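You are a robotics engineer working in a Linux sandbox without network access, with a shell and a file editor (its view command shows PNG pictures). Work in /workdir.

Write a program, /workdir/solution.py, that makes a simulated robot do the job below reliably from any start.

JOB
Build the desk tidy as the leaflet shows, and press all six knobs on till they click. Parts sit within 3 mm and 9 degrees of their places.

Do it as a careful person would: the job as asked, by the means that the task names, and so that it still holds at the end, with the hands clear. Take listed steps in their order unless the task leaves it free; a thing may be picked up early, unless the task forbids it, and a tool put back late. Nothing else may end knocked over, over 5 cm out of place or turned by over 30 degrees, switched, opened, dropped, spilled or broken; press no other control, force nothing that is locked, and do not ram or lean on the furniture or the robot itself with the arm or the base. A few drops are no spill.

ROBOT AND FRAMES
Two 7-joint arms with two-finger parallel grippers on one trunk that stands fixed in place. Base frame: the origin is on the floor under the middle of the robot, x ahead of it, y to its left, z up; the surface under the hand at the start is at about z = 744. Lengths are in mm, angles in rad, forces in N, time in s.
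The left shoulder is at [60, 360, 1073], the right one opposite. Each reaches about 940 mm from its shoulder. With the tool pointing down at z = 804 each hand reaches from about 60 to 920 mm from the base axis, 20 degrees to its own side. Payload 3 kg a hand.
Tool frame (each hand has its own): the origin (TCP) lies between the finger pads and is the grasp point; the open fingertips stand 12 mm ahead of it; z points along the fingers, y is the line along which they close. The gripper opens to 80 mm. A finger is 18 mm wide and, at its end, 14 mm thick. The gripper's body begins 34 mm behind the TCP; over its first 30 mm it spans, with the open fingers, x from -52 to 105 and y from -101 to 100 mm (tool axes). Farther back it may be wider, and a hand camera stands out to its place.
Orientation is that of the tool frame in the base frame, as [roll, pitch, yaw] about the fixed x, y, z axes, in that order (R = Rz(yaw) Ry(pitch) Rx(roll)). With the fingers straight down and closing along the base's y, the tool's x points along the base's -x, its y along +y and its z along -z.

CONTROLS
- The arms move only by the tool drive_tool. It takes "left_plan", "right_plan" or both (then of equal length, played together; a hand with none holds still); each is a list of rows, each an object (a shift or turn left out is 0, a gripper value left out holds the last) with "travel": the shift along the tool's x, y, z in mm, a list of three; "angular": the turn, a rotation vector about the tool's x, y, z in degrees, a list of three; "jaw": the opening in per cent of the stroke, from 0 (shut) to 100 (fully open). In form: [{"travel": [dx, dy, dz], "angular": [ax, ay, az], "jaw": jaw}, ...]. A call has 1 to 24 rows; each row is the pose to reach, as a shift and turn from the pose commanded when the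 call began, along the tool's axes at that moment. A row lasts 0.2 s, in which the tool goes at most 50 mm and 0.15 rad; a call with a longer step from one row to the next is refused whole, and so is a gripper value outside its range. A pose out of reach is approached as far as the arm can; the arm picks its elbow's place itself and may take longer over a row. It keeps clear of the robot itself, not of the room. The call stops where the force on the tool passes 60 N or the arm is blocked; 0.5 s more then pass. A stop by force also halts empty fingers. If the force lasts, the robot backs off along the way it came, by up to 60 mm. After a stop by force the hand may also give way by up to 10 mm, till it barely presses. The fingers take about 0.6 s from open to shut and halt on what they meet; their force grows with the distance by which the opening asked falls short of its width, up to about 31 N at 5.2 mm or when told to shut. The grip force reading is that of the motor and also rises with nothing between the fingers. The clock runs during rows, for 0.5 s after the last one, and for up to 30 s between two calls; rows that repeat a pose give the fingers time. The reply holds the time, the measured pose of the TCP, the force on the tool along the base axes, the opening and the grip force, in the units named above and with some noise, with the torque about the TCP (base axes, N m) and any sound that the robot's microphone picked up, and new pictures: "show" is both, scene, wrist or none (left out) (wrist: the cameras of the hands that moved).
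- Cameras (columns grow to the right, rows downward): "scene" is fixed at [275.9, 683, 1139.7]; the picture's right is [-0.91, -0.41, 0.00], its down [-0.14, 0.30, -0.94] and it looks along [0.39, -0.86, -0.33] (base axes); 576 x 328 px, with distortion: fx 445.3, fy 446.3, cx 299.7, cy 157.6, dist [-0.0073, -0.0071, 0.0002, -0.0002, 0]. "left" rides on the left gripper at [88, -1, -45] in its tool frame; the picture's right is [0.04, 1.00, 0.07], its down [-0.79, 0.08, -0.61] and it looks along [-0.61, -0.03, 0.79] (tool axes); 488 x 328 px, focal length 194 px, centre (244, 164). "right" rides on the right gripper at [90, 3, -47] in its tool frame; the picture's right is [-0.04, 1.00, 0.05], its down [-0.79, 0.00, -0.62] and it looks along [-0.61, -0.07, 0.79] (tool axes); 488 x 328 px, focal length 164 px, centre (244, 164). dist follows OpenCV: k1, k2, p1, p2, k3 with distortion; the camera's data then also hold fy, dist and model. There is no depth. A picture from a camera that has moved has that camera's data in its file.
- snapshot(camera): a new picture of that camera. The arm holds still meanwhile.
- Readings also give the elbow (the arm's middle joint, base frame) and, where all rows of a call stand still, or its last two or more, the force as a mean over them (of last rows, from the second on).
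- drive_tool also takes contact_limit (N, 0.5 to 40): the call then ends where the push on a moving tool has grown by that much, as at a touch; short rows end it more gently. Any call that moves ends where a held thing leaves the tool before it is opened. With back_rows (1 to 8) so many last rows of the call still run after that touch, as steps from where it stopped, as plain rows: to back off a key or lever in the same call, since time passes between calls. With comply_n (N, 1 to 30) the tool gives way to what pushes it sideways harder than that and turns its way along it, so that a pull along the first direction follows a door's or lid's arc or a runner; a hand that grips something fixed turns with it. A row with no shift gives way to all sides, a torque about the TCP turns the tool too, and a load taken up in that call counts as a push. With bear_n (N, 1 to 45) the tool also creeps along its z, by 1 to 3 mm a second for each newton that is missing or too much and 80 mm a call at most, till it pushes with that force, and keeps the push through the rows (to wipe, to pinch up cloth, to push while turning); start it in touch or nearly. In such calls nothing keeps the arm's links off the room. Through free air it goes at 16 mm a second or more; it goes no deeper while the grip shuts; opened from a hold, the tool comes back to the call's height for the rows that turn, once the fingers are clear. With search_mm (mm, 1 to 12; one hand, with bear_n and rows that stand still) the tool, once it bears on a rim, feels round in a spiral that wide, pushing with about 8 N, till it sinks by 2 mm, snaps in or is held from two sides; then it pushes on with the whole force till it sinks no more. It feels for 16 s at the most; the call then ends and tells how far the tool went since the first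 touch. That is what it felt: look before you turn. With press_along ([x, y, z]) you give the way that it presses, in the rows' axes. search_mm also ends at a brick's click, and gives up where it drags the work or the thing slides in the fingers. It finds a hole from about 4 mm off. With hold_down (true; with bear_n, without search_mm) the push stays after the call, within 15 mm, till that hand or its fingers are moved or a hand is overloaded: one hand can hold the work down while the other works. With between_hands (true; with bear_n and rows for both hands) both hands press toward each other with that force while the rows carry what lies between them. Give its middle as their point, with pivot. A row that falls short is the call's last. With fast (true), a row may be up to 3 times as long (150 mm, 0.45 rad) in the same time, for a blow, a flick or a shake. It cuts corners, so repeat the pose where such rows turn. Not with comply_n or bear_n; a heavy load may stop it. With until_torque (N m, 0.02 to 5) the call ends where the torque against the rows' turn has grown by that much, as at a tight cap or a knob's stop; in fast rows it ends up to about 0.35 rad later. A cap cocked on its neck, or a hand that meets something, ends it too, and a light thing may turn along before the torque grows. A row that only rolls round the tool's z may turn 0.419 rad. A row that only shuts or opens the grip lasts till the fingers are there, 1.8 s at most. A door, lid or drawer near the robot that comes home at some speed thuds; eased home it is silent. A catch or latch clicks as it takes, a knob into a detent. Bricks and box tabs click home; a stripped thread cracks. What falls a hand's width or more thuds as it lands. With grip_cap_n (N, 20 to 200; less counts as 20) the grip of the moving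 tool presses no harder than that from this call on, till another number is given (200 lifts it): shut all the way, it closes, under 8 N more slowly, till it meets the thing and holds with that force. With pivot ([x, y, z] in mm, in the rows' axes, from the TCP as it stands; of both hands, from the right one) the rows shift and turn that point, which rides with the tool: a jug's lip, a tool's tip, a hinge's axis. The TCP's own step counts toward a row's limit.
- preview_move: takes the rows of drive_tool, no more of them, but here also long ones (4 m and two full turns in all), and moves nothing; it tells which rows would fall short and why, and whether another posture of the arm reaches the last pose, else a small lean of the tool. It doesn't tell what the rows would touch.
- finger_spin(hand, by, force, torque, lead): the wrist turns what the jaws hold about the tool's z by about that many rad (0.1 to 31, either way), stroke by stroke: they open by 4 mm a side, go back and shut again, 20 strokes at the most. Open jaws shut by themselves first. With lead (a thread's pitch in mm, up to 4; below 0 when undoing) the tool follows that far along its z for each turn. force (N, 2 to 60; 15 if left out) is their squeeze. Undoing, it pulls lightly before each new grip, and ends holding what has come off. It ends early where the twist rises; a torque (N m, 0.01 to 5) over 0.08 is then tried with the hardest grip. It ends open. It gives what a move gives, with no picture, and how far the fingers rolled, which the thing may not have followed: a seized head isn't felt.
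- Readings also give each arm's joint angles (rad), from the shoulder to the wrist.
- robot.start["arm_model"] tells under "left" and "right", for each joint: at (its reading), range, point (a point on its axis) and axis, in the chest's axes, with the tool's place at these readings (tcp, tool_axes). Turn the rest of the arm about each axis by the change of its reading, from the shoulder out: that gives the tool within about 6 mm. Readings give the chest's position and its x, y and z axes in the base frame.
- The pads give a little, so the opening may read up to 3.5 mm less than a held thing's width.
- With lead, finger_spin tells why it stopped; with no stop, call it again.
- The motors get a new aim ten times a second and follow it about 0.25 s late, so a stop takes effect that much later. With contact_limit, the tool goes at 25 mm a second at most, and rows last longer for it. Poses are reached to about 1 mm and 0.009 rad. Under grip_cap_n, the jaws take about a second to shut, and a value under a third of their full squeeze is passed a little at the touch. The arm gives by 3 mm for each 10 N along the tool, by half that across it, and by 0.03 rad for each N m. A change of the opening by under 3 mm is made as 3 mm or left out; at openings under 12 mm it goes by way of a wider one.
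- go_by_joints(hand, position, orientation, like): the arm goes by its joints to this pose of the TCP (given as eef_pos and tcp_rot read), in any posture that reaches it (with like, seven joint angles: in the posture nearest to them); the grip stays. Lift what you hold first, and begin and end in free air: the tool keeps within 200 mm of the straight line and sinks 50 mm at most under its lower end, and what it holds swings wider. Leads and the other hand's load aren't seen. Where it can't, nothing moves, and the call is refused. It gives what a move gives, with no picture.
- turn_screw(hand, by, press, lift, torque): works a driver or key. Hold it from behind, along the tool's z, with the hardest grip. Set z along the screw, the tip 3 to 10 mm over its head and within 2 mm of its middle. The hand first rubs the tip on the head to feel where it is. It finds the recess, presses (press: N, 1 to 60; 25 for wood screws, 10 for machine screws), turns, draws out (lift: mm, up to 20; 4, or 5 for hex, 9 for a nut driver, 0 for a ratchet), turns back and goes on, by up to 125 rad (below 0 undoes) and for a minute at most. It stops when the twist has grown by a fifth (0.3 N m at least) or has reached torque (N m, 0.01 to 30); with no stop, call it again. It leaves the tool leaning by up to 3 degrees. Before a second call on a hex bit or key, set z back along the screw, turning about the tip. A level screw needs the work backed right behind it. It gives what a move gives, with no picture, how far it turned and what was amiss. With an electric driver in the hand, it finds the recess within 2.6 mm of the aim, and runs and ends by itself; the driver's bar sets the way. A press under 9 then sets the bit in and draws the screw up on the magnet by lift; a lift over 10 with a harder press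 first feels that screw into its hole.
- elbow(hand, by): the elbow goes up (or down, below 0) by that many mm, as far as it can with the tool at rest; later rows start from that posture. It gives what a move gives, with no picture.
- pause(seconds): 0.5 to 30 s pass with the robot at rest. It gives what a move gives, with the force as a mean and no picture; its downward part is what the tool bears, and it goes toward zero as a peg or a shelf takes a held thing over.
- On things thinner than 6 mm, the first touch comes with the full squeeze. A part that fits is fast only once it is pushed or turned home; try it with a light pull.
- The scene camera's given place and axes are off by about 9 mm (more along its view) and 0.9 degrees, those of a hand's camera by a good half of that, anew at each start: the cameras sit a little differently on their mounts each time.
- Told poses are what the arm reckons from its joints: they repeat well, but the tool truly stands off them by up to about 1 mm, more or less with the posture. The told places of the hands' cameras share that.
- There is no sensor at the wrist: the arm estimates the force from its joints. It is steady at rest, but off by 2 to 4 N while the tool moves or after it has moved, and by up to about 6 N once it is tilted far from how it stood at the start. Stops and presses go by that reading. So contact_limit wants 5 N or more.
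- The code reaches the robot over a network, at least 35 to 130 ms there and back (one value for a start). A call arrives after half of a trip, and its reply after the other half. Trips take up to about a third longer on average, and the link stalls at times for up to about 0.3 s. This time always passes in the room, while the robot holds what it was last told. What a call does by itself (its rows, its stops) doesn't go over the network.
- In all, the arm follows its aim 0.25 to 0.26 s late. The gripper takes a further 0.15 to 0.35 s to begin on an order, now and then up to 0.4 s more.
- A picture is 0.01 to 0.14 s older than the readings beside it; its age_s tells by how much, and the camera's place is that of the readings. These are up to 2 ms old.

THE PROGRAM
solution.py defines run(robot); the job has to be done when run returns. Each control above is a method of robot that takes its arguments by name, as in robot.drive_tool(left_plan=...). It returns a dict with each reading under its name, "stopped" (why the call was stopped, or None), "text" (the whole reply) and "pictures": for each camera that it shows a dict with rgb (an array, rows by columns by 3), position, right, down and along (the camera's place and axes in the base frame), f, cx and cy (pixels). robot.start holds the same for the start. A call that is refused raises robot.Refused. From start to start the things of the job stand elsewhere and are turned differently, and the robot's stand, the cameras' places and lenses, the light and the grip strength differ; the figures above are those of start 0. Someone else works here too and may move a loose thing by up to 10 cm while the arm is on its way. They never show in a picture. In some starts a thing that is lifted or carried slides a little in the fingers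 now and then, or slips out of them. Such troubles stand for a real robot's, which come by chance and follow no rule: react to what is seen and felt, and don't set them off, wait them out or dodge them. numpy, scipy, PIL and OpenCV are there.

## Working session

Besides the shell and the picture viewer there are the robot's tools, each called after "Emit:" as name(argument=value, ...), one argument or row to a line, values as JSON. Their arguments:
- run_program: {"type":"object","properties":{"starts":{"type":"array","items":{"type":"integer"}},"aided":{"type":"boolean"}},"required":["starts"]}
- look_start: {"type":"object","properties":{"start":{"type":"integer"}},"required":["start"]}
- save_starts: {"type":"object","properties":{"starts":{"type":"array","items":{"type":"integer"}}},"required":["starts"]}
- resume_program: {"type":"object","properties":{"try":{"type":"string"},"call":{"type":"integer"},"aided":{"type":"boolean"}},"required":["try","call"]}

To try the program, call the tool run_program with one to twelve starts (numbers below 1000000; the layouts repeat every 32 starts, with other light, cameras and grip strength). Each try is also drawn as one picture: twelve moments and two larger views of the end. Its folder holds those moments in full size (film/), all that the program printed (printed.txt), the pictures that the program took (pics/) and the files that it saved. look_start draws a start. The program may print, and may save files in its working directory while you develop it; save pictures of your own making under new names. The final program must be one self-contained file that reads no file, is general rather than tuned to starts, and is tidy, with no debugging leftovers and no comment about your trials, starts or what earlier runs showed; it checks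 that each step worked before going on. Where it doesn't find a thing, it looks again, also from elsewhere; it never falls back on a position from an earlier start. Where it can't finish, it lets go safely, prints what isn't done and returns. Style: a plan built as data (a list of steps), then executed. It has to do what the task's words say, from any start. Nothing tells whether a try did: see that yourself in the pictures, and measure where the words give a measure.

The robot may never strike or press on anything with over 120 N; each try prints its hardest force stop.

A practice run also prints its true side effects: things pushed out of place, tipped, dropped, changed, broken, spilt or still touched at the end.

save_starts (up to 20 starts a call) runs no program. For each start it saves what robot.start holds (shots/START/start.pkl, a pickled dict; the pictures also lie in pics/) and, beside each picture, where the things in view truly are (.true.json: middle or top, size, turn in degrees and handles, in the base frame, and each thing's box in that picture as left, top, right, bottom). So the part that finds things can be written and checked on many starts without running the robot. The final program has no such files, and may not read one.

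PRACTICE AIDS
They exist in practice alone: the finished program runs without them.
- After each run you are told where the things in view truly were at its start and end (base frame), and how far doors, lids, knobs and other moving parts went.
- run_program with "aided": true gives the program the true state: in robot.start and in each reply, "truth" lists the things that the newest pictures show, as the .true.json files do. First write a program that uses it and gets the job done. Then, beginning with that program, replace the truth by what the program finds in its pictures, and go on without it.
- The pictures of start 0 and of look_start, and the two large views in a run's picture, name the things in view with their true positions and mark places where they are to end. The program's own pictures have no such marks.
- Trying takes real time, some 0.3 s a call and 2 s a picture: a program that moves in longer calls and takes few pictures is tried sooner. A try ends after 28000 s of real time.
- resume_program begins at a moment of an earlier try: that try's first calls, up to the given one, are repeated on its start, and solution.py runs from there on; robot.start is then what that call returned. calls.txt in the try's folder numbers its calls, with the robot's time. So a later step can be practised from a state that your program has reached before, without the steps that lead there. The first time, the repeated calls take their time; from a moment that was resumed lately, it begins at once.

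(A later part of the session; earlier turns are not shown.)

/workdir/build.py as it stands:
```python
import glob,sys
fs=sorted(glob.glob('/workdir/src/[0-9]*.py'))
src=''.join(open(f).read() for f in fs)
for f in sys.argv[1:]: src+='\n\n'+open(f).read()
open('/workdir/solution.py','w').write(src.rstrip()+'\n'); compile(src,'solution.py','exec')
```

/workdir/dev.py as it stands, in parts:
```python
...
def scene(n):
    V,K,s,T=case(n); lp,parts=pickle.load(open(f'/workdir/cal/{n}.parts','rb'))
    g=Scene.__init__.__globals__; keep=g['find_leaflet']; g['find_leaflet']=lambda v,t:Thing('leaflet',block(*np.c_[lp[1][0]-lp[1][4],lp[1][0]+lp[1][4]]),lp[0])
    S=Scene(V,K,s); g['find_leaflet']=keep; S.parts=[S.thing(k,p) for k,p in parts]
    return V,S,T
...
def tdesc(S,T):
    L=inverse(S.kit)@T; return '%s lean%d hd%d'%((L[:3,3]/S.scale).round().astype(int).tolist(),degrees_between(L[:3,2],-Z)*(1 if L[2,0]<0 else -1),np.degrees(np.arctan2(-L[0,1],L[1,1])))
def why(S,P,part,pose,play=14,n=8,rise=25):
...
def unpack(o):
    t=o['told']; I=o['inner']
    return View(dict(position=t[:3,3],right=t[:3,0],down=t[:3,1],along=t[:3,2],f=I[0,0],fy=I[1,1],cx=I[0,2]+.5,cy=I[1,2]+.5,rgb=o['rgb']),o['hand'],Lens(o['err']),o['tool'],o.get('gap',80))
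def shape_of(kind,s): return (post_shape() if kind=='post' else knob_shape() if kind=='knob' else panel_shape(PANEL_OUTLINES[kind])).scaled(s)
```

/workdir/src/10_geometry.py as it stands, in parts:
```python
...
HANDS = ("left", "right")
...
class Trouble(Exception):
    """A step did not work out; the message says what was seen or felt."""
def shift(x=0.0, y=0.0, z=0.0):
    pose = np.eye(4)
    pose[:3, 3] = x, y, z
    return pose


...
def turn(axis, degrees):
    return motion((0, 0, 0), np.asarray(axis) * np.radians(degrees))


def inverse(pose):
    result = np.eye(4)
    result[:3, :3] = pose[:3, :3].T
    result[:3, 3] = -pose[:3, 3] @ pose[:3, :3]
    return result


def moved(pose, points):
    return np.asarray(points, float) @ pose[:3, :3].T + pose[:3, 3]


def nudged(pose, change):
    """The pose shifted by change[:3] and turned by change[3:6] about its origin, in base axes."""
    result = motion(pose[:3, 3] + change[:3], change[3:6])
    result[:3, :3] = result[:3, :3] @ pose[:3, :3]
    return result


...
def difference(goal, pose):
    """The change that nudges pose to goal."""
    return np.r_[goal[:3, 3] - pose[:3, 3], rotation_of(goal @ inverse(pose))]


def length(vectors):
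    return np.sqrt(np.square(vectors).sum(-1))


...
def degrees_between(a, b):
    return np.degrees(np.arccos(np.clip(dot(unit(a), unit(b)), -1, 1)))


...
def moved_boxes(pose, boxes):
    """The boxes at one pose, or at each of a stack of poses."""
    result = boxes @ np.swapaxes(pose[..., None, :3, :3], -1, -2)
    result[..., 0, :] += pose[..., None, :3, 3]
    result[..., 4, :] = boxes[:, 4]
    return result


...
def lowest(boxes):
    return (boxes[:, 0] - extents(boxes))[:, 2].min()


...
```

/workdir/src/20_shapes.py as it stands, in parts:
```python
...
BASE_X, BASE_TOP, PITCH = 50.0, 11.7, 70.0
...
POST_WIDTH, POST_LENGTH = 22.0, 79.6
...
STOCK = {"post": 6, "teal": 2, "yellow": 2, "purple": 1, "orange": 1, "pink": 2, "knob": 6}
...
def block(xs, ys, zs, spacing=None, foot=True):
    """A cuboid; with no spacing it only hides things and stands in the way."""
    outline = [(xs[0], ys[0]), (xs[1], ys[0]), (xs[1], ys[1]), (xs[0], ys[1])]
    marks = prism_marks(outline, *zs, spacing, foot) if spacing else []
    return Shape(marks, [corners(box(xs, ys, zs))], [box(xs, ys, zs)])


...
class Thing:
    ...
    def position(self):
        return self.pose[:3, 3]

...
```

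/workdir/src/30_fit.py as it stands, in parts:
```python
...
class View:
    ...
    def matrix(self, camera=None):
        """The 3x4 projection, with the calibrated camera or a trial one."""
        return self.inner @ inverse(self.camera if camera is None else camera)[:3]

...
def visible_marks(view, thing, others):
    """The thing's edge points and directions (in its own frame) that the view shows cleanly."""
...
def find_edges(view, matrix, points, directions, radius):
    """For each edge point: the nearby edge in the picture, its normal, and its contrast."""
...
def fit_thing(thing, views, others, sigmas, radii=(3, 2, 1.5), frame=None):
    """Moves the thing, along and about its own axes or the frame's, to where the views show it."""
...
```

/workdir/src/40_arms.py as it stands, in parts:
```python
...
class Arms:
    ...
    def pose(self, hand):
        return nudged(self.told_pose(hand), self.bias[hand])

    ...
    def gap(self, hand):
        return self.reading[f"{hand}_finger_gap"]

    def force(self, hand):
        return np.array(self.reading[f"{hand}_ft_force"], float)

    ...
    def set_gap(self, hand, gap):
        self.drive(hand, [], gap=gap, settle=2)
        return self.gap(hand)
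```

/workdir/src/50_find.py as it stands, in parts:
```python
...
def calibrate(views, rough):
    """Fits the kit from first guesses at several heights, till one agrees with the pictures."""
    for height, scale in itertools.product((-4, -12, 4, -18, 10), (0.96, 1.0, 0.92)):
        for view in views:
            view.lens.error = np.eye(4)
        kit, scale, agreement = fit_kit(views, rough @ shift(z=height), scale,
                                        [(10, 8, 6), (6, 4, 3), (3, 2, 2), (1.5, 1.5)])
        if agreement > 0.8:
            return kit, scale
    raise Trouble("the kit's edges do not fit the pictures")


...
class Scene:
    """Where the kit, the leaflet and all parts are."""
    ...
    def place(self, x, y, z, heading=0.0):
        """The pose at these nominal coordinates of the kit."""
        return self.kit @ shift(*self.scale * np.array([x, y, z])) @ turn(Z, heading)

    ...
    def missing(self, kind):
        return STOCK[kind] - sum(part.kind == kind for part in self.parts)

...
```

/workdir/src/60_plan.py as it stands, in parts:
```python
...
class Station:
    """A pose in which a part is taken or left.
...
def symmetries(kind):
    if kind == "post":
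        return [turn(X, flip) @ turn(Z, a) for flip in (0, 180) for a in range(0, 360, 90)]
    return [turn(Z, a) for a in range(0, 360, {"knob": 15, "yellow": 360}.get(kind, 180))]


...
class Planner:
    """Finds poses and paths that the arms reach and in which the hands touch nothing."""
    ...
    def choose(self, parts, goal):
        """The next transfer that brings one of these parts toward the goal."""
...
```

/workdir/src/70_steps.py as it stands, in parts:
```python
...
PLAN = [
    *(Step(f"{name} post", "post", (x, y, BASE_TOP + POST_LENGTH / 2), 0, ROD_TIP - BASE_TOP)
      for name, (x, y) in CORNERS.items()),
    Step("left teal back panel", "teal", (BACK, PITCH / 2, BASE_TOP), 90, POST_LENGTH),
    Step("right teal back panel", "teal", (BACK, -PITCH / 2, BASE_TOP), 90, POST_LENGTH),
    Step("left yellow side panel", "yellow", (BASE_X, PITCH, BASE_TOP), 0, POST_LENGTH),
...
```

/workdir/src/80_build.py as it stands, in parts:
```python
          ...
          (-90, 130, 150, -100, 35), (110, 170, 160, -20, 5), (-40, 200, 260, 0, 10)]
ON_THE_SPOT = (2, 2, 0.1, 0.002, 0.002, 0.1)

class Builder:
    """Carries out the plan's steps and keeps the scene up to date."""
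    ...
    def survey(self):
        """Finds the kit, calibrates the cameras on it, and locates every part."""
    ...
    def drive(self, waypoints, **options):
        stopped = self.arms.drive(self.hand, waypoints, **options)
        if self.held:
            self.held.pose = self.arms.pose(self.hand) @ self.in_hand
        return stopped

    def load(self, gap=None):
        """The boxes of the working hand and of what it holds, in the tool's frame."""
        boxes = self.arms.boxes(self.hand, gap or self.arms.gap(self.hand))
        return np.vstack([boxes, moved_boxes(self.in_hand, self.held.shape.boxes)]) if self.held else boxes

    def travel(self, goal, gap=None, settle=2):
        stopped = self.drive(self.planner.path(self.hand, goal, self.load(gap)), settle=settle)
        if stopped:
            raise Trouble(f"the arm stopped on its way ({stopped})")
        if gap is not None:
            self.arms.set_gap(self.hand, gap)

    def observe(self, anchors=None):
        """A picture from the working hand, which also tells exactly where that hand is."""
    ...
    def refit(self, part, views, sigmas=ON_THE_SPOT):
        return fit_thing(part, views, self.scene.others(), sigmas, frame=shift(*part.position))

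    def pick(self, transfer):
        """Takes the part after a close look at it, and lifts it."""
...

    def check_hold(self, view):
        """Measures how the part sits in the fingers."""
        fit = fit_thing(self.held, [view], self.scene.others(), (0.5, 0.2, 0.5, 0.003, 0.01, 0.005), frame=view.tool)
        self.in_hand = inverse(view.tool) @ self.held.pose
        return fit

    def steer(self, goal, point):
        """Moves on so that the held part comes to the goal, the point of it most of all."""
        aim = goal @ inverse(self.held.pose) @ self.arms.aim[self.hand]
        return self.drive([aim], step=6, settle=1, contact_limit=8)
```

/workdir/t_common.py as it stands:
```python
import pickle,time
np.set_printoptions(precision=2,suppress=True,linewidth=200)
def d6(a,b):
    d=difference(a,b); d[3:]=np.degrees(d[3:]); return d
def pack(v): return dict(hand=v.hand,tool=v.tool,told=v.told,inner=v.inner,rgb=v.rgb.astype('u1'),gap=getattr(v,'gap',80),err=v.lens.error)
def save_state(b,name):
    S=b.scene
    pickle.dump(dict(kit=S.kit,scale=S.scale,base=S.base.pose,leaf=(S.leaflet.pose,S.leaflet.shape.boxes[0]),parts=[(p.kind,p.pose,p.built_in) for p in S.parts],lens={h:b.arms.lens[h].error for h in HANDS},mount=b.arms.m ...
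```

View /workdir/v/a.png

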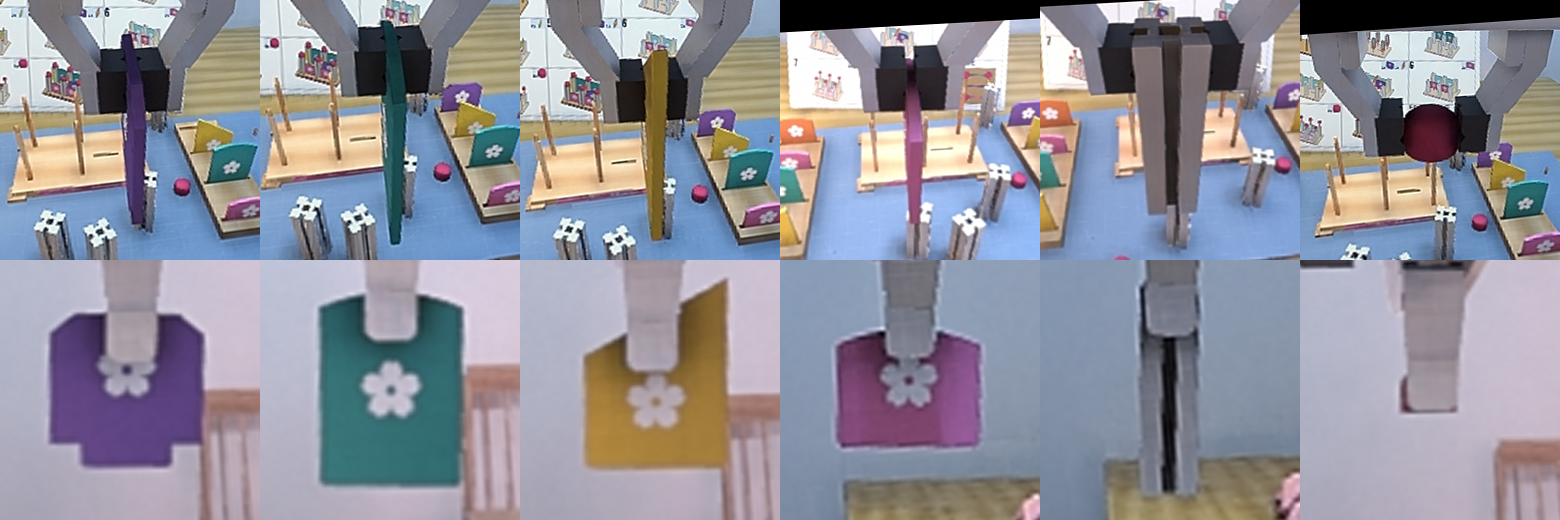

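```bash
cd /workdir && cat > m20.py <<'E'
from dev import *
shots,s=pickle.load(open('runs/009_start134/shots.pkl','rb'))
for k,o,P in shots[1:8:2]:
    v=unpack(o); t=Thing(k,shape_of(k,s),P); f=fit_thing(t,[v],[],(2,.01,2,1e-4,.02,1e-4)); print(k,f.agreement,f.values,f.spread)
    p,d=visible_marks(v,t,[]); m=v.matrix()@t.pose; e,nn,c=find_edges(v,m,p,d,2); H=np.linalg.inv(m[:,[0,2,3]]+np.outer(m[:,1],[0,0,1])*0)
    D={}
    for pi,di,ei in zip(p,d,e):
        H=np.linalg.inv(m[:,[0,2,3]]+np.outer(m[:,1],[0,0,pi[1]])); q=H@np.r_[ei,1]; q=q[:2]/q[2]
        if abs(di[1])>.5: continue
        n=np.array([di[2],-di[0]]); n*=np.sign(n@(pi[[0,2]]-[0,25])); D.setdefault((tuple(n.round(2)+0),round(n@pi[[0,2]]/s,1)),[]).append(n@(q-pi[[0,2]]))
    print('  ',[(np.array(a[0]).tolist(),float(a[1]),round(float(np.median(b)),2)) for a,b in D.items()])
E
python m20.py
python - <<'E'
p='/workdir/src/80_build.py'; s=open(p).read()
i=s.index('    def steer')
s=s[:i]+'''    def foot(self, pose):
        """The middle of the held part's lower end, were the part at this pose."""
        return np.r_[pose[:2, 3], lowest(moved_boxes(pose, self.held.shape.boxes))]

    def steer(self, goal, heights):
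        """Sinks the held part to these heights over the goal, centring its foot as it goes."""
        for height in heights:
            miss = self.foot(goal) + height * Z - self.foot(self.held.pose)
            if self.drive([shift(*miss * (0.8, 0.8, 1)) @ self.arms.aim[self.hand]], step=4, settle=0, contact_limit=8):
                return False
        return True

    def height_over(self, goal):
        return self.held.position[2] - goal[2, 3]

    def lower(self, goal, height, force, step=5):
        """Sinks the held part to this height over the goal, or till it meets something."""
        self.drive([shift(z=height - self.height_over(goal)) @ self.arms.aim[self.hand]],
                   step=step, settle=0, contact_limit=force)
        return self.height_over(goal) < height + 1.5

    def let_go(self, play):
        self.arms.set_gap(self.hand, self.arms.gap(self.hand) + play)
        self.held = None

    def matching(self, pose, transfer):
        """The pose, turned to that one of the part's like attitudes in which the transfer ends."""
        planned = transfer.leave @ self.in_hand
        return min((pose @ same for same in symmetries(self.held.kind)),
                   key=lambda like: length(difference(like, planned)[3:]))

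    def tidy(self):
        return [self.scene.base] + [part for part in self.scene.parts if part.built_in]

    def between_grooves(self, seat, view):
        """A panel's seat, moved to where the grooves of its two posts truly are."""
        mouths = []
        for side in (-1, 1):
            rod = moved(seat, (side * self.scene.scale * PITCH / 2, 0, 0))
            post = min((part for part in self.tidy() if part.kind == "post"), key=lambda p: length(p.position - rod))
            self.refit(post, [view], (0.5, 0.5, 0.05, 0.001, 0.001, 0.05))
            axes = np.r_[post.pose[:3, :2].T, -post.pose[:3, :2].T]
            mouths.append(post.position + 9 * axes[np.argmin(side * axes @ seat[:3, 0])])
        (x0, y0, _), (x1, y1, _) = moved(inverse(seat), mouths)
        return seat @ shift((x0 + x1) / 2, (y0 + y1) / 2) @ turn(Z, np.degrees((y1 - y0) / (x1 - x0)))

    def insert(self, transfer, step):
        """Brings the held part over its seat, feeds it in and lets it go."""
        scene, part = self.scene, self.held
        seat, entry = self.matching(transfer.end.pose, transfer), scene.scale * step.depth
        drop = (transfer.leave @ inverse(transfer.grip.tool))[2, 3] - seat[2, 3]
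        self.travel(shift(z=transfer.end.rise) @ seat @ inverse(self.in_hand))
        view = self.observe(self.tidy())
        self.check_hold(view)
        if step.depth == POST_LENGTH:
            seat = self.between_grooves(seat, view)
        twist = np.r_[0, 0, 0, difference(seat, self.held.pose)[3:]]
        if length(twist) > 0.012:
            self.drive([nudged(self.arms.aim[self.hand], twist)])
        for offset in PROBES:
            self.steer(seat @ shift(*offset), entry + np.array([7, 4.5, 3, 1.5]))
            if self.lower(seat, max(entry - 18, entry / 2), 6, step=2):
                break
        else:
            raise Trouble("it does not go in")
        self.lower(seat, drop - 1, 10)
        self.let_go(transfer.end.play)
        part.pose, part.built_in = seat, True
        self.drive([shift(z=max(30, entry - 40)) @ self.arms.aim[self.hand]], step=15, settle=2)
        self.refit(part, [self.observe([t for t in self.tidy() if t is not part])], (1, 1, 1, 0.005, 0.005, 0.05))

    def set_down(self, transfer):
        """Sets the held part down at a stopover."""
        part, spot = self.held, self.matching(transfer.end.pose, transfer)
        drop = (transfer.leave @ inverse(transfer.grip.tool))[2, 3] - spot[2, 3]
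        self.travel(shift(z=transfer.end.rise) @ spot @ inverse(self.in_hand))
        self.check_hold(self.observe())
        self.steer(spot, (20, 17, 15))
        self.lower(spot, drop, 6, step=3)
        self.let_go(transfer.end.play)
        part.pose = spot

    def press(self, knob):
        pass

    def station(self, step):
        scene = self.scene
        seat = scene.base.pose @ inverse(scene.kit) @ scene.place(*step.seat, step.heading)
        drops = {"knob": (0,), "purple": (0, 3)}.get(step.kind, (0, 5, 10))
        return Station(seat, scene.scale * step.depth + 12, 6, drops)

    def do(self, step):
        for _ in range(4):
            goal = self.station(step)
            loose = [part for part in self.scene.parts if part.kind == step.kind and not part.built_in]
            transfer = self.planner.choose(loose, goal)
            self.pick(transfer)
            if transfer.end is goal:
                return self.insert(transfer, step)
            self.set_down(transfer)


'''
s=s.replace("ON_THE_SPOT =","PROBES = [(0, 0), (0.7, 0), (-0.7, 0), (0, 0.7), (0, -0.7), (1.4, 0), (-1.4, 0)]\nON_THE_SPOT =")
open(p,'w').write(s)
E
cat >> t_common.py <<'E'
class Proxy:
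    def __init__(s,r,n=0): s.r=r; s.n=n; s.start=r.start; s.Refused=r.Refused; s.truth=r.start.get('truth')
    def __getattr__(s,k):
        def f(**a):
            s.n+=1; o=getattr(s.r,k)(**a); s.truth=o.get('truth') or s.truth
            x={q:o[q] for q in o if not q.startswith(('left_','right_','chest')) and q not in('t','text','pictures','truth') and o[q]}
            if x: print('    #%d'%s.n,str(x).replace('the force on the tool changed by as much as was asked; the commanded pose now lies on the row\'s line, as far along as the tool got','contact')[:300])
            return o
        return f
def load_state(b,name):
    d=pickle.load(open(name,'rb')); g=globals(); keep=g['find_leaflet']; lp=d['leaf']
    g['find_leaflet']=lambda v,t:Thing('leaflet',block(*np.c_[lp[1][0]-lp[1][4],lp[1][0]+lp[1][4]]),lp[0]); S=b.scene=Scene([],d['kit'],d['scale']); g['find_leaflet']=keep
    S.base.pose=d['base']; S.parts=[Thing(k,S.shapes[k],p,bi) for k,p,bi in d['parts']]
    for h in HANDS: b.arms.lens[h].error=d['lens'][h]
    b.arms.mount,b.hand,b.arms.aim,b.arms.bias=d['mount'],d['hand'],d['aim'],d['bias']; b.planner=Planner(S,b.arms)
def tdesc(S,T):
    L=inverse(S.kit)@T; return '%s lean%d hd%d'%((L[:3,3]/S.scale).round().astype(int).tolist(),degrees_between(L[:3,2],-Z)*(1 if L[2,0]<0 else -1),np.degrees(np.arctan2(-L[0,1],L[1,1])))
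VIEWS=[]
def wrap(cls,name,after,before=None):
    if not hasattr(cls,name): return
    f=getattr(cls,name)
    def g(s,*a,**k):
        c=before(s,*a,**k) if before else None; r=f(s,*a,**k)
        if after: after(s,c,r,*a,**k)
        return r
    setattr(cls,name,g)
def _obs(b,c,v,*a,**k):
    v.gap=b.arms.gap(v.hand); VIEWS.append((b.arms.robot.n,pack(v),[(p.kind,p.pose,p.built_in,p is b.held) for p in b.scene.parts],b.arms.robot.truth))
wrap(Builder,'observe',_obs)
wrap(Builder,'refit',lambda b,c,f,p,*a,**k:print('  #%d refit'%b.arms.robot.n,p.kind,'%.2f/%d'%(f.agreement,f.count),d6(p.pose,c)[[0,1,2,5]],'bias',b.arms.bias[b.hand][:3]),lambda b,p,*a,**k:p.pose)
wrap(Builder,'check_hold',lambda b,c,f,*a,**k:print('  #%d hold %.2f/%d'%(b.arms.robot.n,f.agreement,f.count),d6(b.in_hand,c)),lambda b,*a,**k:b.in_hand)
wrap(Builder,'steer',lambda b,c,r,g,h:print('  steer',r,(b.foot(b.held.pose)-b.foot(g))@g[:3,:3],d6(b.held.pose,g)[3:]))
wrap(Builder,'lower',lambda b,c,r,g,h,*a,**k:print('  lower',r,round(h,1),(b.foot(b.held.pose)-b.foot(g))@g[:3,:3],b.arms.force(b.hand)))
wrap(Builder,'pick',None,lambda b,t:print(' pick',t.hand,round(t.cost,1),tdesc(b.scene,t.take),'->',tdesc(b.scene,t.leave)))
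E
cat > t_main.py <<'E'
RESUME=None; LAST=14
def run(robot):
    r=Proxy(robot); b=Builder(r); first=0
    try:
        if RESUME: load_state(b,RESUME); first,r.n=map(int,RESUME[:-4].split('_')[-2:])
        else:
            V=b.survey(); print('scale',b.scene.scale,'base',d6(b.scene.base.pose,b.scene.kit),{k:b.scene.missing(k) for k in STOCK if b.scene.missing(k)})
        for i,st in list(enumerate(PLAN))[first:LAST]:
            save_state(b,'state_%d_%d.pkl'%(i,r.n)); print('STEP',i,st.name,'call',r.n); b.do(st)
        save_state(b,'state_%d_%d.pkl'%(LAST,r.n))
    except Trouble as e: print('TROUBLE',e)
    finally: pickle.dump(VIEWS,open('views.pkl','wb'))
    print(' '*2500)
E
python build.py t_common.py t_main.py
```

```text
purple 0.90909094 [ 1.27 -0.    0.01  0.    0.01  0.  ] [0.27 0.01 0.14 0.   0.01 0.  ]
   [([0.0, -1.0], 0.0, -0.07), ([1.0, 0.0], 18.0, -0.24), ([0.0, -1.0], -8.0, -1.12), ([1.0, 0.0], 30.0, -0.25), ([0.71, 0.71], 58.0, -0.87), ([0.0, 1.0], 60.0, -0.21), ([-0.71, 0.71], 58.0, -1.14), ([-1.0, 0.0], 30.0, -0.35), ([-1.0, 0.0], 18.0, -0.42)]
teal 0.9456111 [ 0.41  0.   -0.15 -0.    0.   -0.  ] [0.26 0.01 0.15 0.   0.01 0.  ]
   [([0.0, -1.0], -0.0, -0.25), ([1.0, 0.0], 28.0, -0.6), ([0.34, 0.94], 75.3, -0.36), ([0.21, 0.98], 75.6, -0.3), ([0.07, 1.0], 75.8, -0.15), ([-0.07, 1.0], 75.8, 0.13), ([-0.21, 0.98], 75.6, -0.29), ([-0.34, 0.94], 75.3, -0.25), ([-1.0, 0.0], 28.0, -0.26)]
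yellow 0.9024259 [ 2.47  0.    0.77 -0.   -0.01  0.  ] [0.21 0.01 0.13 0.   0.   0.  ]
   [([0.0, -1.0], -0.0, -0.1), ([1.0, 0.0], 28.0, -0.21), ([-0.47, 0.88], 52.0, -0.12), ([-1.0, 0.0], 28.0, -0.26)]
pink 0.9575695 [ 0.66 -0.    0.61  0.    0.    0.  ] [0.23 0.01 0.16 0.   0.01 0.  ]
   [([0.0, -1.0], 0.0, -0.13), ([1.0, 0.0], 28.0, -0.27), ([0.34, 0.94], 47.1, -0.28), ([0.21, 0.98], 46.3, -0.17), ([0.07, 1.0], 45.9, -0.66), ([-0.07, 1.0], 45.9, 1.32), ([-0.21, 0.98], 46.3, -0.13), ([-0.34, 0.94], 47.1, -0.24), ([-1.0, 0.0], 28.0, -0.26)]
```

Emit:
run_program(
  starts=[134],
  aided=true,
)

```text
start 134: the program ran to its end; ended at 485 s after 307 calls; force stops 0; side effects: none; picture: runs/010_start134/film.png
truly, at the start (base frame, mm): grooved post middle [501.0, -19.0, 782.0], turned -152.0 degrees; grooved post middle [516.0, 26.0, 782.0], turned 163.0 degrees; grooved post middle [735.0, 294.0, 782.0], turned 166.0 degrees; grooved post middle [563.0, -67.0, 782.0], turned -13.0 degrees; grooved post middle [719.0, -343.0, 772.0], turned 83.0 degrees; grooved post middle [752.0, -114.0, 782.0], turned 143.0 degrees; teal tidy panel middle [611.0, -182.0, 783.0], turned 94.0 degrees; teal tidy panel middle [585.0, 192.0, 783.0], turned 94.0 degrees; yellow tidy panel middle [525.0, 188.0, 782.0], turned -86.0 degrees; yellow tidy panel middle [670.0, -178.0, 782.0], turned 94.0 degrees; orange tidy panel middle [703.0, 201.0, 776.0], turned 94.0 degrees; purple divider middle [729.0, -174.0, 775.0], turned 94.0 degrees; pink tidy panel middle [552.0, -186.0, 769.0], turned 94.0 degrees; pink tidy panel middle [644.0, 196.0, 769.0], turned -86.0 degrees; raspberry knob middle [483.0, 87.0, 751.0], turned 158.0 degrees; raspberry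 knob middle [510.0, -234.0, 751.0], turned 47.0 degrees
truly, at the end (base frame, mm): grooved post middle [646.0, -61.0, 794.0], turned -176.0 degrees; grooved post middle [715.0, -57.0, 794.0], turned 94.0 degrees; grooved post middle [641.0, 7.0, 794.0], turned -89.0 degrees; grooved post middle [705.0, 82.0, 794.0], turned -180.0 degrees; grooved post middle [636.0, 77.0, 794.0], turned 4.0 degrees; grooved post middle [711.0, 12.0, 794.0], turned 4.0 degrees; teal tidy panel middle [708.0, 47.0, 792.0], turned 94.0 degrees; teal tidy panel middle [713.0, -23.0, 792.0], turned 94.0 degrees; yellow tidy panel middle [671.0, 80.0, 791.0], turned 5.0 degrees; yellow tidy panel middle [682.0, -59.0, 791.0], turned 4.0 degrees; orange tidy panel middle [677.0, 10.0, 785.0], turned -176.0 degrees; purple divider middle [678.0, -25.0, 775.0], turned 94.0 degrees; pink tidy panel middle [550.0, -186.0, 769.0], turned 94.0 degrees; pink tidy panel middle [643.0, 196.0, 769.0], turned -86.0 degrees; raspberry knob middle [482.0, 87.0, 751.0], turned 157.0 degrees; raspberry knob middle [508.0, -233.0, 751.0], turned 47.0 degrees
```

```bash
cd /workdir && ls && wc -l src/*.py
```

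```text
ba.py
build.py
c1
cal
cal_all.py
dev.py
kits.py
lib0.py
m10.py
m11.py
m12.py
m13.py
m14.py
m15.py
m16.py
m17.py
m18.py
m19.py
m2.py
m20.py
m3.py
m4.py
m5.py
m6.py
m7.py
m8.py
m9.py
meas.py
mont.py
pics
runs
shots
solution.py
src
start0
surv.py
t_collect.py
t_common.py
t_main.py
t_show.py
up.py
v
  150 src/10_geometry.py
  205 src/20_shapes.py
  194 src/30_fit.py
  154 src/40_arms.py
  297 src/50_find.py
  223 src/60_plan.py
   33 src/70_steps.py
  217 src/80_build.py
 1473 total
```

```bash
cd /workdir && cut -c1-200 runs/010_start134/printed.txt | grep -v '^\s*$' | tail -120
```

```text
    #221 {"right joints allow a turn about the tool's z of": [3.665, -2.793]}
  #222 refit teal 1.00/9 [ 0.05 -0.33 -0.46  0.55] bias [ 1.48  0.32 -0.51]
STEP 8 left yellow side panel call 222
 pick right 1.9 [-90, 190, 56] lean0 hd90 -> [50, 70, 65] lean0 hd179
    #223 {"right joints allow a turn about the tool's z of": [3.142, -3.142]}
    #224 {"right joints allow a turn about the tool's z of": [3.142, -3.142]}
  #225 refit yellow 1.00/31 [-0.18 -0.49 -0.    0.11] bias [0.01 0.1  0.24]
    #226 {"right joints allow a turn about the tool's z of": [3.316, -3.142]}
  #227 refit yellow 0.91/69 [ 0.03 -0.04 -0.   -0.06] bias [-0.22  0.11  0.03]
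    #228 {"right joints allow a turn about the tool's z of": [3.316, -3.142]}
    #229 {"right joints allow a turn about the tool's z of": [3.316, -3.142]}
    #230 {"right joints allow a turn about the tool's z of": [5.061, -1.222]}
  #231 hold 0.92/67 [-0.09  0.07 -0.64 -0.04  0.32 -0.01]
  #231 refit post 0.92/77 [-0.44 -0.46  0.    0.37] bias [ 1.65  1.06 -0.49]
  #231 refit post 0.97/95 [-0.1   0.28 -0.   -0.5 ] bias [ 1.65  1.06 -0.49]
    #232 {"right joints allow a turn about the tool's z of": [5.061, -1.222]}
    #233 {"right joints allow a turn about the tool's z of": [5.061, -1.222]}
    #234 {"right joints allow a turn about the tool's z of": [5.061, -1.222]}
    #235 {"right joints allow a turn about the tool's z of": [5.061, -1.222]}
    #236 {"right joints allow a turn about the tool's z of": [5.061, -1.222]}
  steer True [-0.16  1.02 80.23] [-0.18 -0.15 -0.11]
    #237 {"right joints allow a turn about the tool's z of": [5.061, -1.222]}
  lower True 60.8 [-0.08  0.71 61.03] [3.6 1.1 2.2]
    #238 {"right joints allow a turn about the tool's z of": [5.061, -1.222]}
  lower True -1.0 [-0.04  0.5  -1.07] [1.5 1.2 2.3]
    #239 {"right joints allow a turn about the tool's z of": [5.061, -1.222]}
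    #240 {"right joints allow a turn about the tool's z of": [5.061, -1.222]}
  #241 refit yellow 1.00/1 [ 0.54  0.05 -0.69  0.  ] bias [ 1.24  1.22 -0.63]
STEP 9 right yellow side panel call 241
 pick right 1.9 [30, -190, 56] lean0 hd89 -> [50, -70, 65] lean0 hd0
    #242 {"right joints allow a turn about the tool's z of": [4.014, -2.793]}
    #243 {"right joints allow a turn about the tool's z of": [4.014, -2.793]}
  #244 refit yellow 1.00/29 [ 0.29 -0.02 -0.   -0.13] bias [ 1.32 -0.21 -0.08]
    #245 {"right joints allow a turn about the tool's z of": [4.014, -2.793]}
  #246 refit yellow 0.94/98 [ 0.03 -0.3  -0.01  0.26] bias [ 1.35 -0.29 -0.02]
    #247 {"right joints allow a turn about the tool's z of": [4.014, -2.793]}
    #248 {"right joints allow a turn about the tool's z of": [4.014, -2.793]}
    #249 {"right joints allow a turn about the tool's z of": [2.094, -4.363]}
  #250 hold 0.80/65 [-0.21  0.24 -0.12  0.02 -0.04 -0.08]
  #250 refit post 0.98/95 [-0.01  0.03 -0.    0.11] bias [ 1.78  0.33 -0.35]
  #250 refit post 0.99/82 [-0.29  0.04 -0.    1.2 ] bias [ 1.78  0.33 -0.35]
    #251 {"right joints allow a turn about the tool's z of": [2.094, -4.363]}
    #252 {"right joints allow a turn about the tool's z of": [2.094, -4.363]}
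    #253 {"right joints allow a turn about the tool's z of": [2.094, -4.363]}
    #254 {"right joints allow a turn about the tool's z of": [2.094, -4.363]}
  steer True [-0.78  0.53 79.54] [-0.14  0.04  0.6 ]
    #255 {"right joints allow a turn about the tool's z of": [2.094, -4.363]}
  lower True 60.8 [-0.68  0.22 60.84] [0.8 0.9 1.8]
    #256 {"right joints allow a turn about the tool's z of": [2.094, -4.363]}
  lower True -1.0 [-0.56 -0.3  -0.96] [1.3 1.5 2.2]
    #257 {"right joints allow a turn about the tool's z of": [2.094, -4.363]}
    #258 {"right joints allow a turn about the tool's z of": [2.094, -4.363]}
  #259 refit yellow 0.91/11 [ 0.01 -0.07  0.02  0.47] bias [ 1.07  0.37 -0.64]
STEP 10 purple divider call 259
 pick right 3.1 [90, -190, 64] lean0 hd90 -> [50, -35, 65] lean0 hd89
    #260 {"right joints allow a turn about the tool's z of": [3.84, -2.618]}
    #261 {"right joints allow a turn about the tool's z of": [3.84, -2.618]}
  #262 refit purple 0.97/29 [-0.45 -0.1  -0.    0.03] bias [ 2.03  0.33 -0.27]
    #263 {"right joints allow a turn about the tool's z of": [3.84, -2.618]}
  #264 refit purple 0.90/88 [-0.04  0.04 -0.   -0.1 ] bias [ 1.9   0.23 -0.05]
    #265 {"right joints allow a turn about the tool's z of": [3.84, -2.618]}
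    #266 {"right joints allow a turn about the tool's z of": [3.84, -2.618]}
    #267 {"right joints allow a turn about the tool's z of": [3.665, -2.967]}
  #268 hold 0.96/21 [-0.12  0.04 -0.22  0.    0.12  0.03]
    #269 {"right joints allow a turn about the tool's z of": [3.665, -2.793]}
    #270 {"right joints allow a turn about the tool's z of": [3.665, -2.967]}
    #271 {"right joints allow a turn about the tool's z of": [3.665, -2.793]}
    #272 {"right joints allow a turn about the tool's z of": [3.665, -2.793]}
  steer True [0.33 0.72 9.04] [-0.26  0.01 -0.65]
    #273 {"right joints allow a turn about the tool's z of": [3.665, -2.793]}
  lower False 4.0 [0.26 0.34 6.26] [ 0.9 -0.1  6.9]
    #274 {"right joints allow a turn about the tool's z of": [3.665, -2.793]}
    #275 {"right joints allow a turn about the tool's z of": [3.665, -2.793]}
    #276 {"right joints allow a turn about the tool's z of": [3.665, -2.793]}
    #277 {"right joints allow a turn about the tool's z of": [3.665, -2.793]}
  steer True [-0.04  0.2   9.47] [-0.2   0.01 -0.65]
    #278 {'stopped': "stopped in row 3 (right hand): contact", "right joints allow a turn about the tool's z of": [3.665, -2.793], 'stopped in row 3 (right hand)': "contact"}
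  lower False 4.0 [0.54 0.12 6.36] [2.4 0.9 2.6]
    #279 {"right joints allow a turn about the tool's z of": [3.665, -2.793]}
    #280 {"right joints allow a turn about the tool's z of": [3.665, -2.793]}
    #281 {"right joints allow a turn about the tool's z of": [3.665, -2.793]}
    #282 {"right joints allow a turn about the tool's z of": [3.665, -2.793]}
  steer True [-1.08 -0.11  8.86] [-0.21  0.13 -0.65]
    #283 {"right joints allow a turn about the tool's z of": [3.665, -2.793]}
  lower True 4.0 [-0.97  0.03  4.46] [0.6 2.  1.9]
    #284 {"right joints allow a turn about the tool's z of": [3.665, -2.793]}
  lower True -1.0 [-0.96  0.01 -0.93] [0.5 0.8 1.6]
    #285 {"right joints allow a turn about the tool's z of": [3.665, -2.793]}
    #286 {"right joints allow a turn about the tool's z of": [3.665, -2.793]}
  #287 refit purple 0.88/24 [ 0.12  0.08  0.32 -0.65] bias [ 1.32  0.87 -0.62]
STEP 11 orange middle panel call 287
 pick left 3.7 [91, 190, 66] lean0 hd-90 -> [50, 0, 80] lean0 hd0
    #288 {"right joints allow a turn about the tool's z of": [3.316, -4.189]}
    #289 {"left joints allow a turn about the tool's z of": [2.967, -2.967]}
    #290 {"left joints allow a turn about the tool's z of": [2.967, -2.967]}
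  #291 refit orange 1.00/19 [-0.79 -0.33 -0.   -0.48] bias [ 1.15  0.34 -0.15]
    #292 {"left joints allow a turn about the tool's z of": [2.967, -2.967]}
  #293 refit orange 0.96/48 [ 0.06  0.38 -0.01  0.24] bias [0.85 0.51 0.27]
    #294 {"left joints allow a turn about the tool's z of": [2.967, -2.967]}
    #295 {"left joints allow a turn about the tool's z of": [2.967, -2.967]}
    #296 {"left joints allow a turn about the tool's z of": [4.712, -0.873]}
  #297 hold 1.00/27 [-0.01  0.3  -0.29 -0.17  0.18  0.13]
  #297 refit post 0.98/82 [ 0.1  -0.04  0.   -0.08] bias [1.07 0.96 0.29]
  #297 refit post 0.93/90 [-0.18 -0.13 -0.    0.35] bias [1.07 0.96 0.29]
    #298 {"left joints allow a turn about the tool's z of": [4.712, -0.873]}
    #299 {"left joints allow a turn about the tool's z of": [4.712, -0.873]}
    #300 {"left joints allow a turn about the tool's z of": [4.712, -0.873]}
    #301 {"left joints allow a turn about the tool's z of": [4.712, -0.873]}
  steer True [-0.45  0.26 79.94] [ 0.05 -0.24 -0.29]
    #302 {"left joints allow a turn about the tool's z of": [4.712, -0.873]}
  lower True 60.8 [-0.6  -0.22 61.24] [0.3 1.3 1. ]
    #303 {"left joints allow a turn about the tool's z of": [4.712, -0.873]}
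  lower True 4.0 [-0.    0.34  4.14] [-0.6  0.1  1.6]
    #304 {"left joints allow a turn about the tool's z of": [4.712, -0.873]}
    #305 {"left joints allow a turn about the tool's z of": [4.712, -0.873]}
  #306 refit orange 1.00/7 [ 0.11 -0.18  0.13  1.46] bias [ 1.08  0.51 -0.2 ]
STEP 12 left pink front panel call 306
 pick left 4.0 [-90, -190, 50] lean0 hd-90 -> [15, 35, 64] lean0 hd-90
    #307 {'left hand out of reach, approached as far as the arm can': 'row 7 (row 7: joint 1 at its end (1 is at the shoulder); short by 19.0 mm and 0.122 rad)', "left joints allow a turn about the to
TROUBLE the arm stopped on its way (fell short)
```

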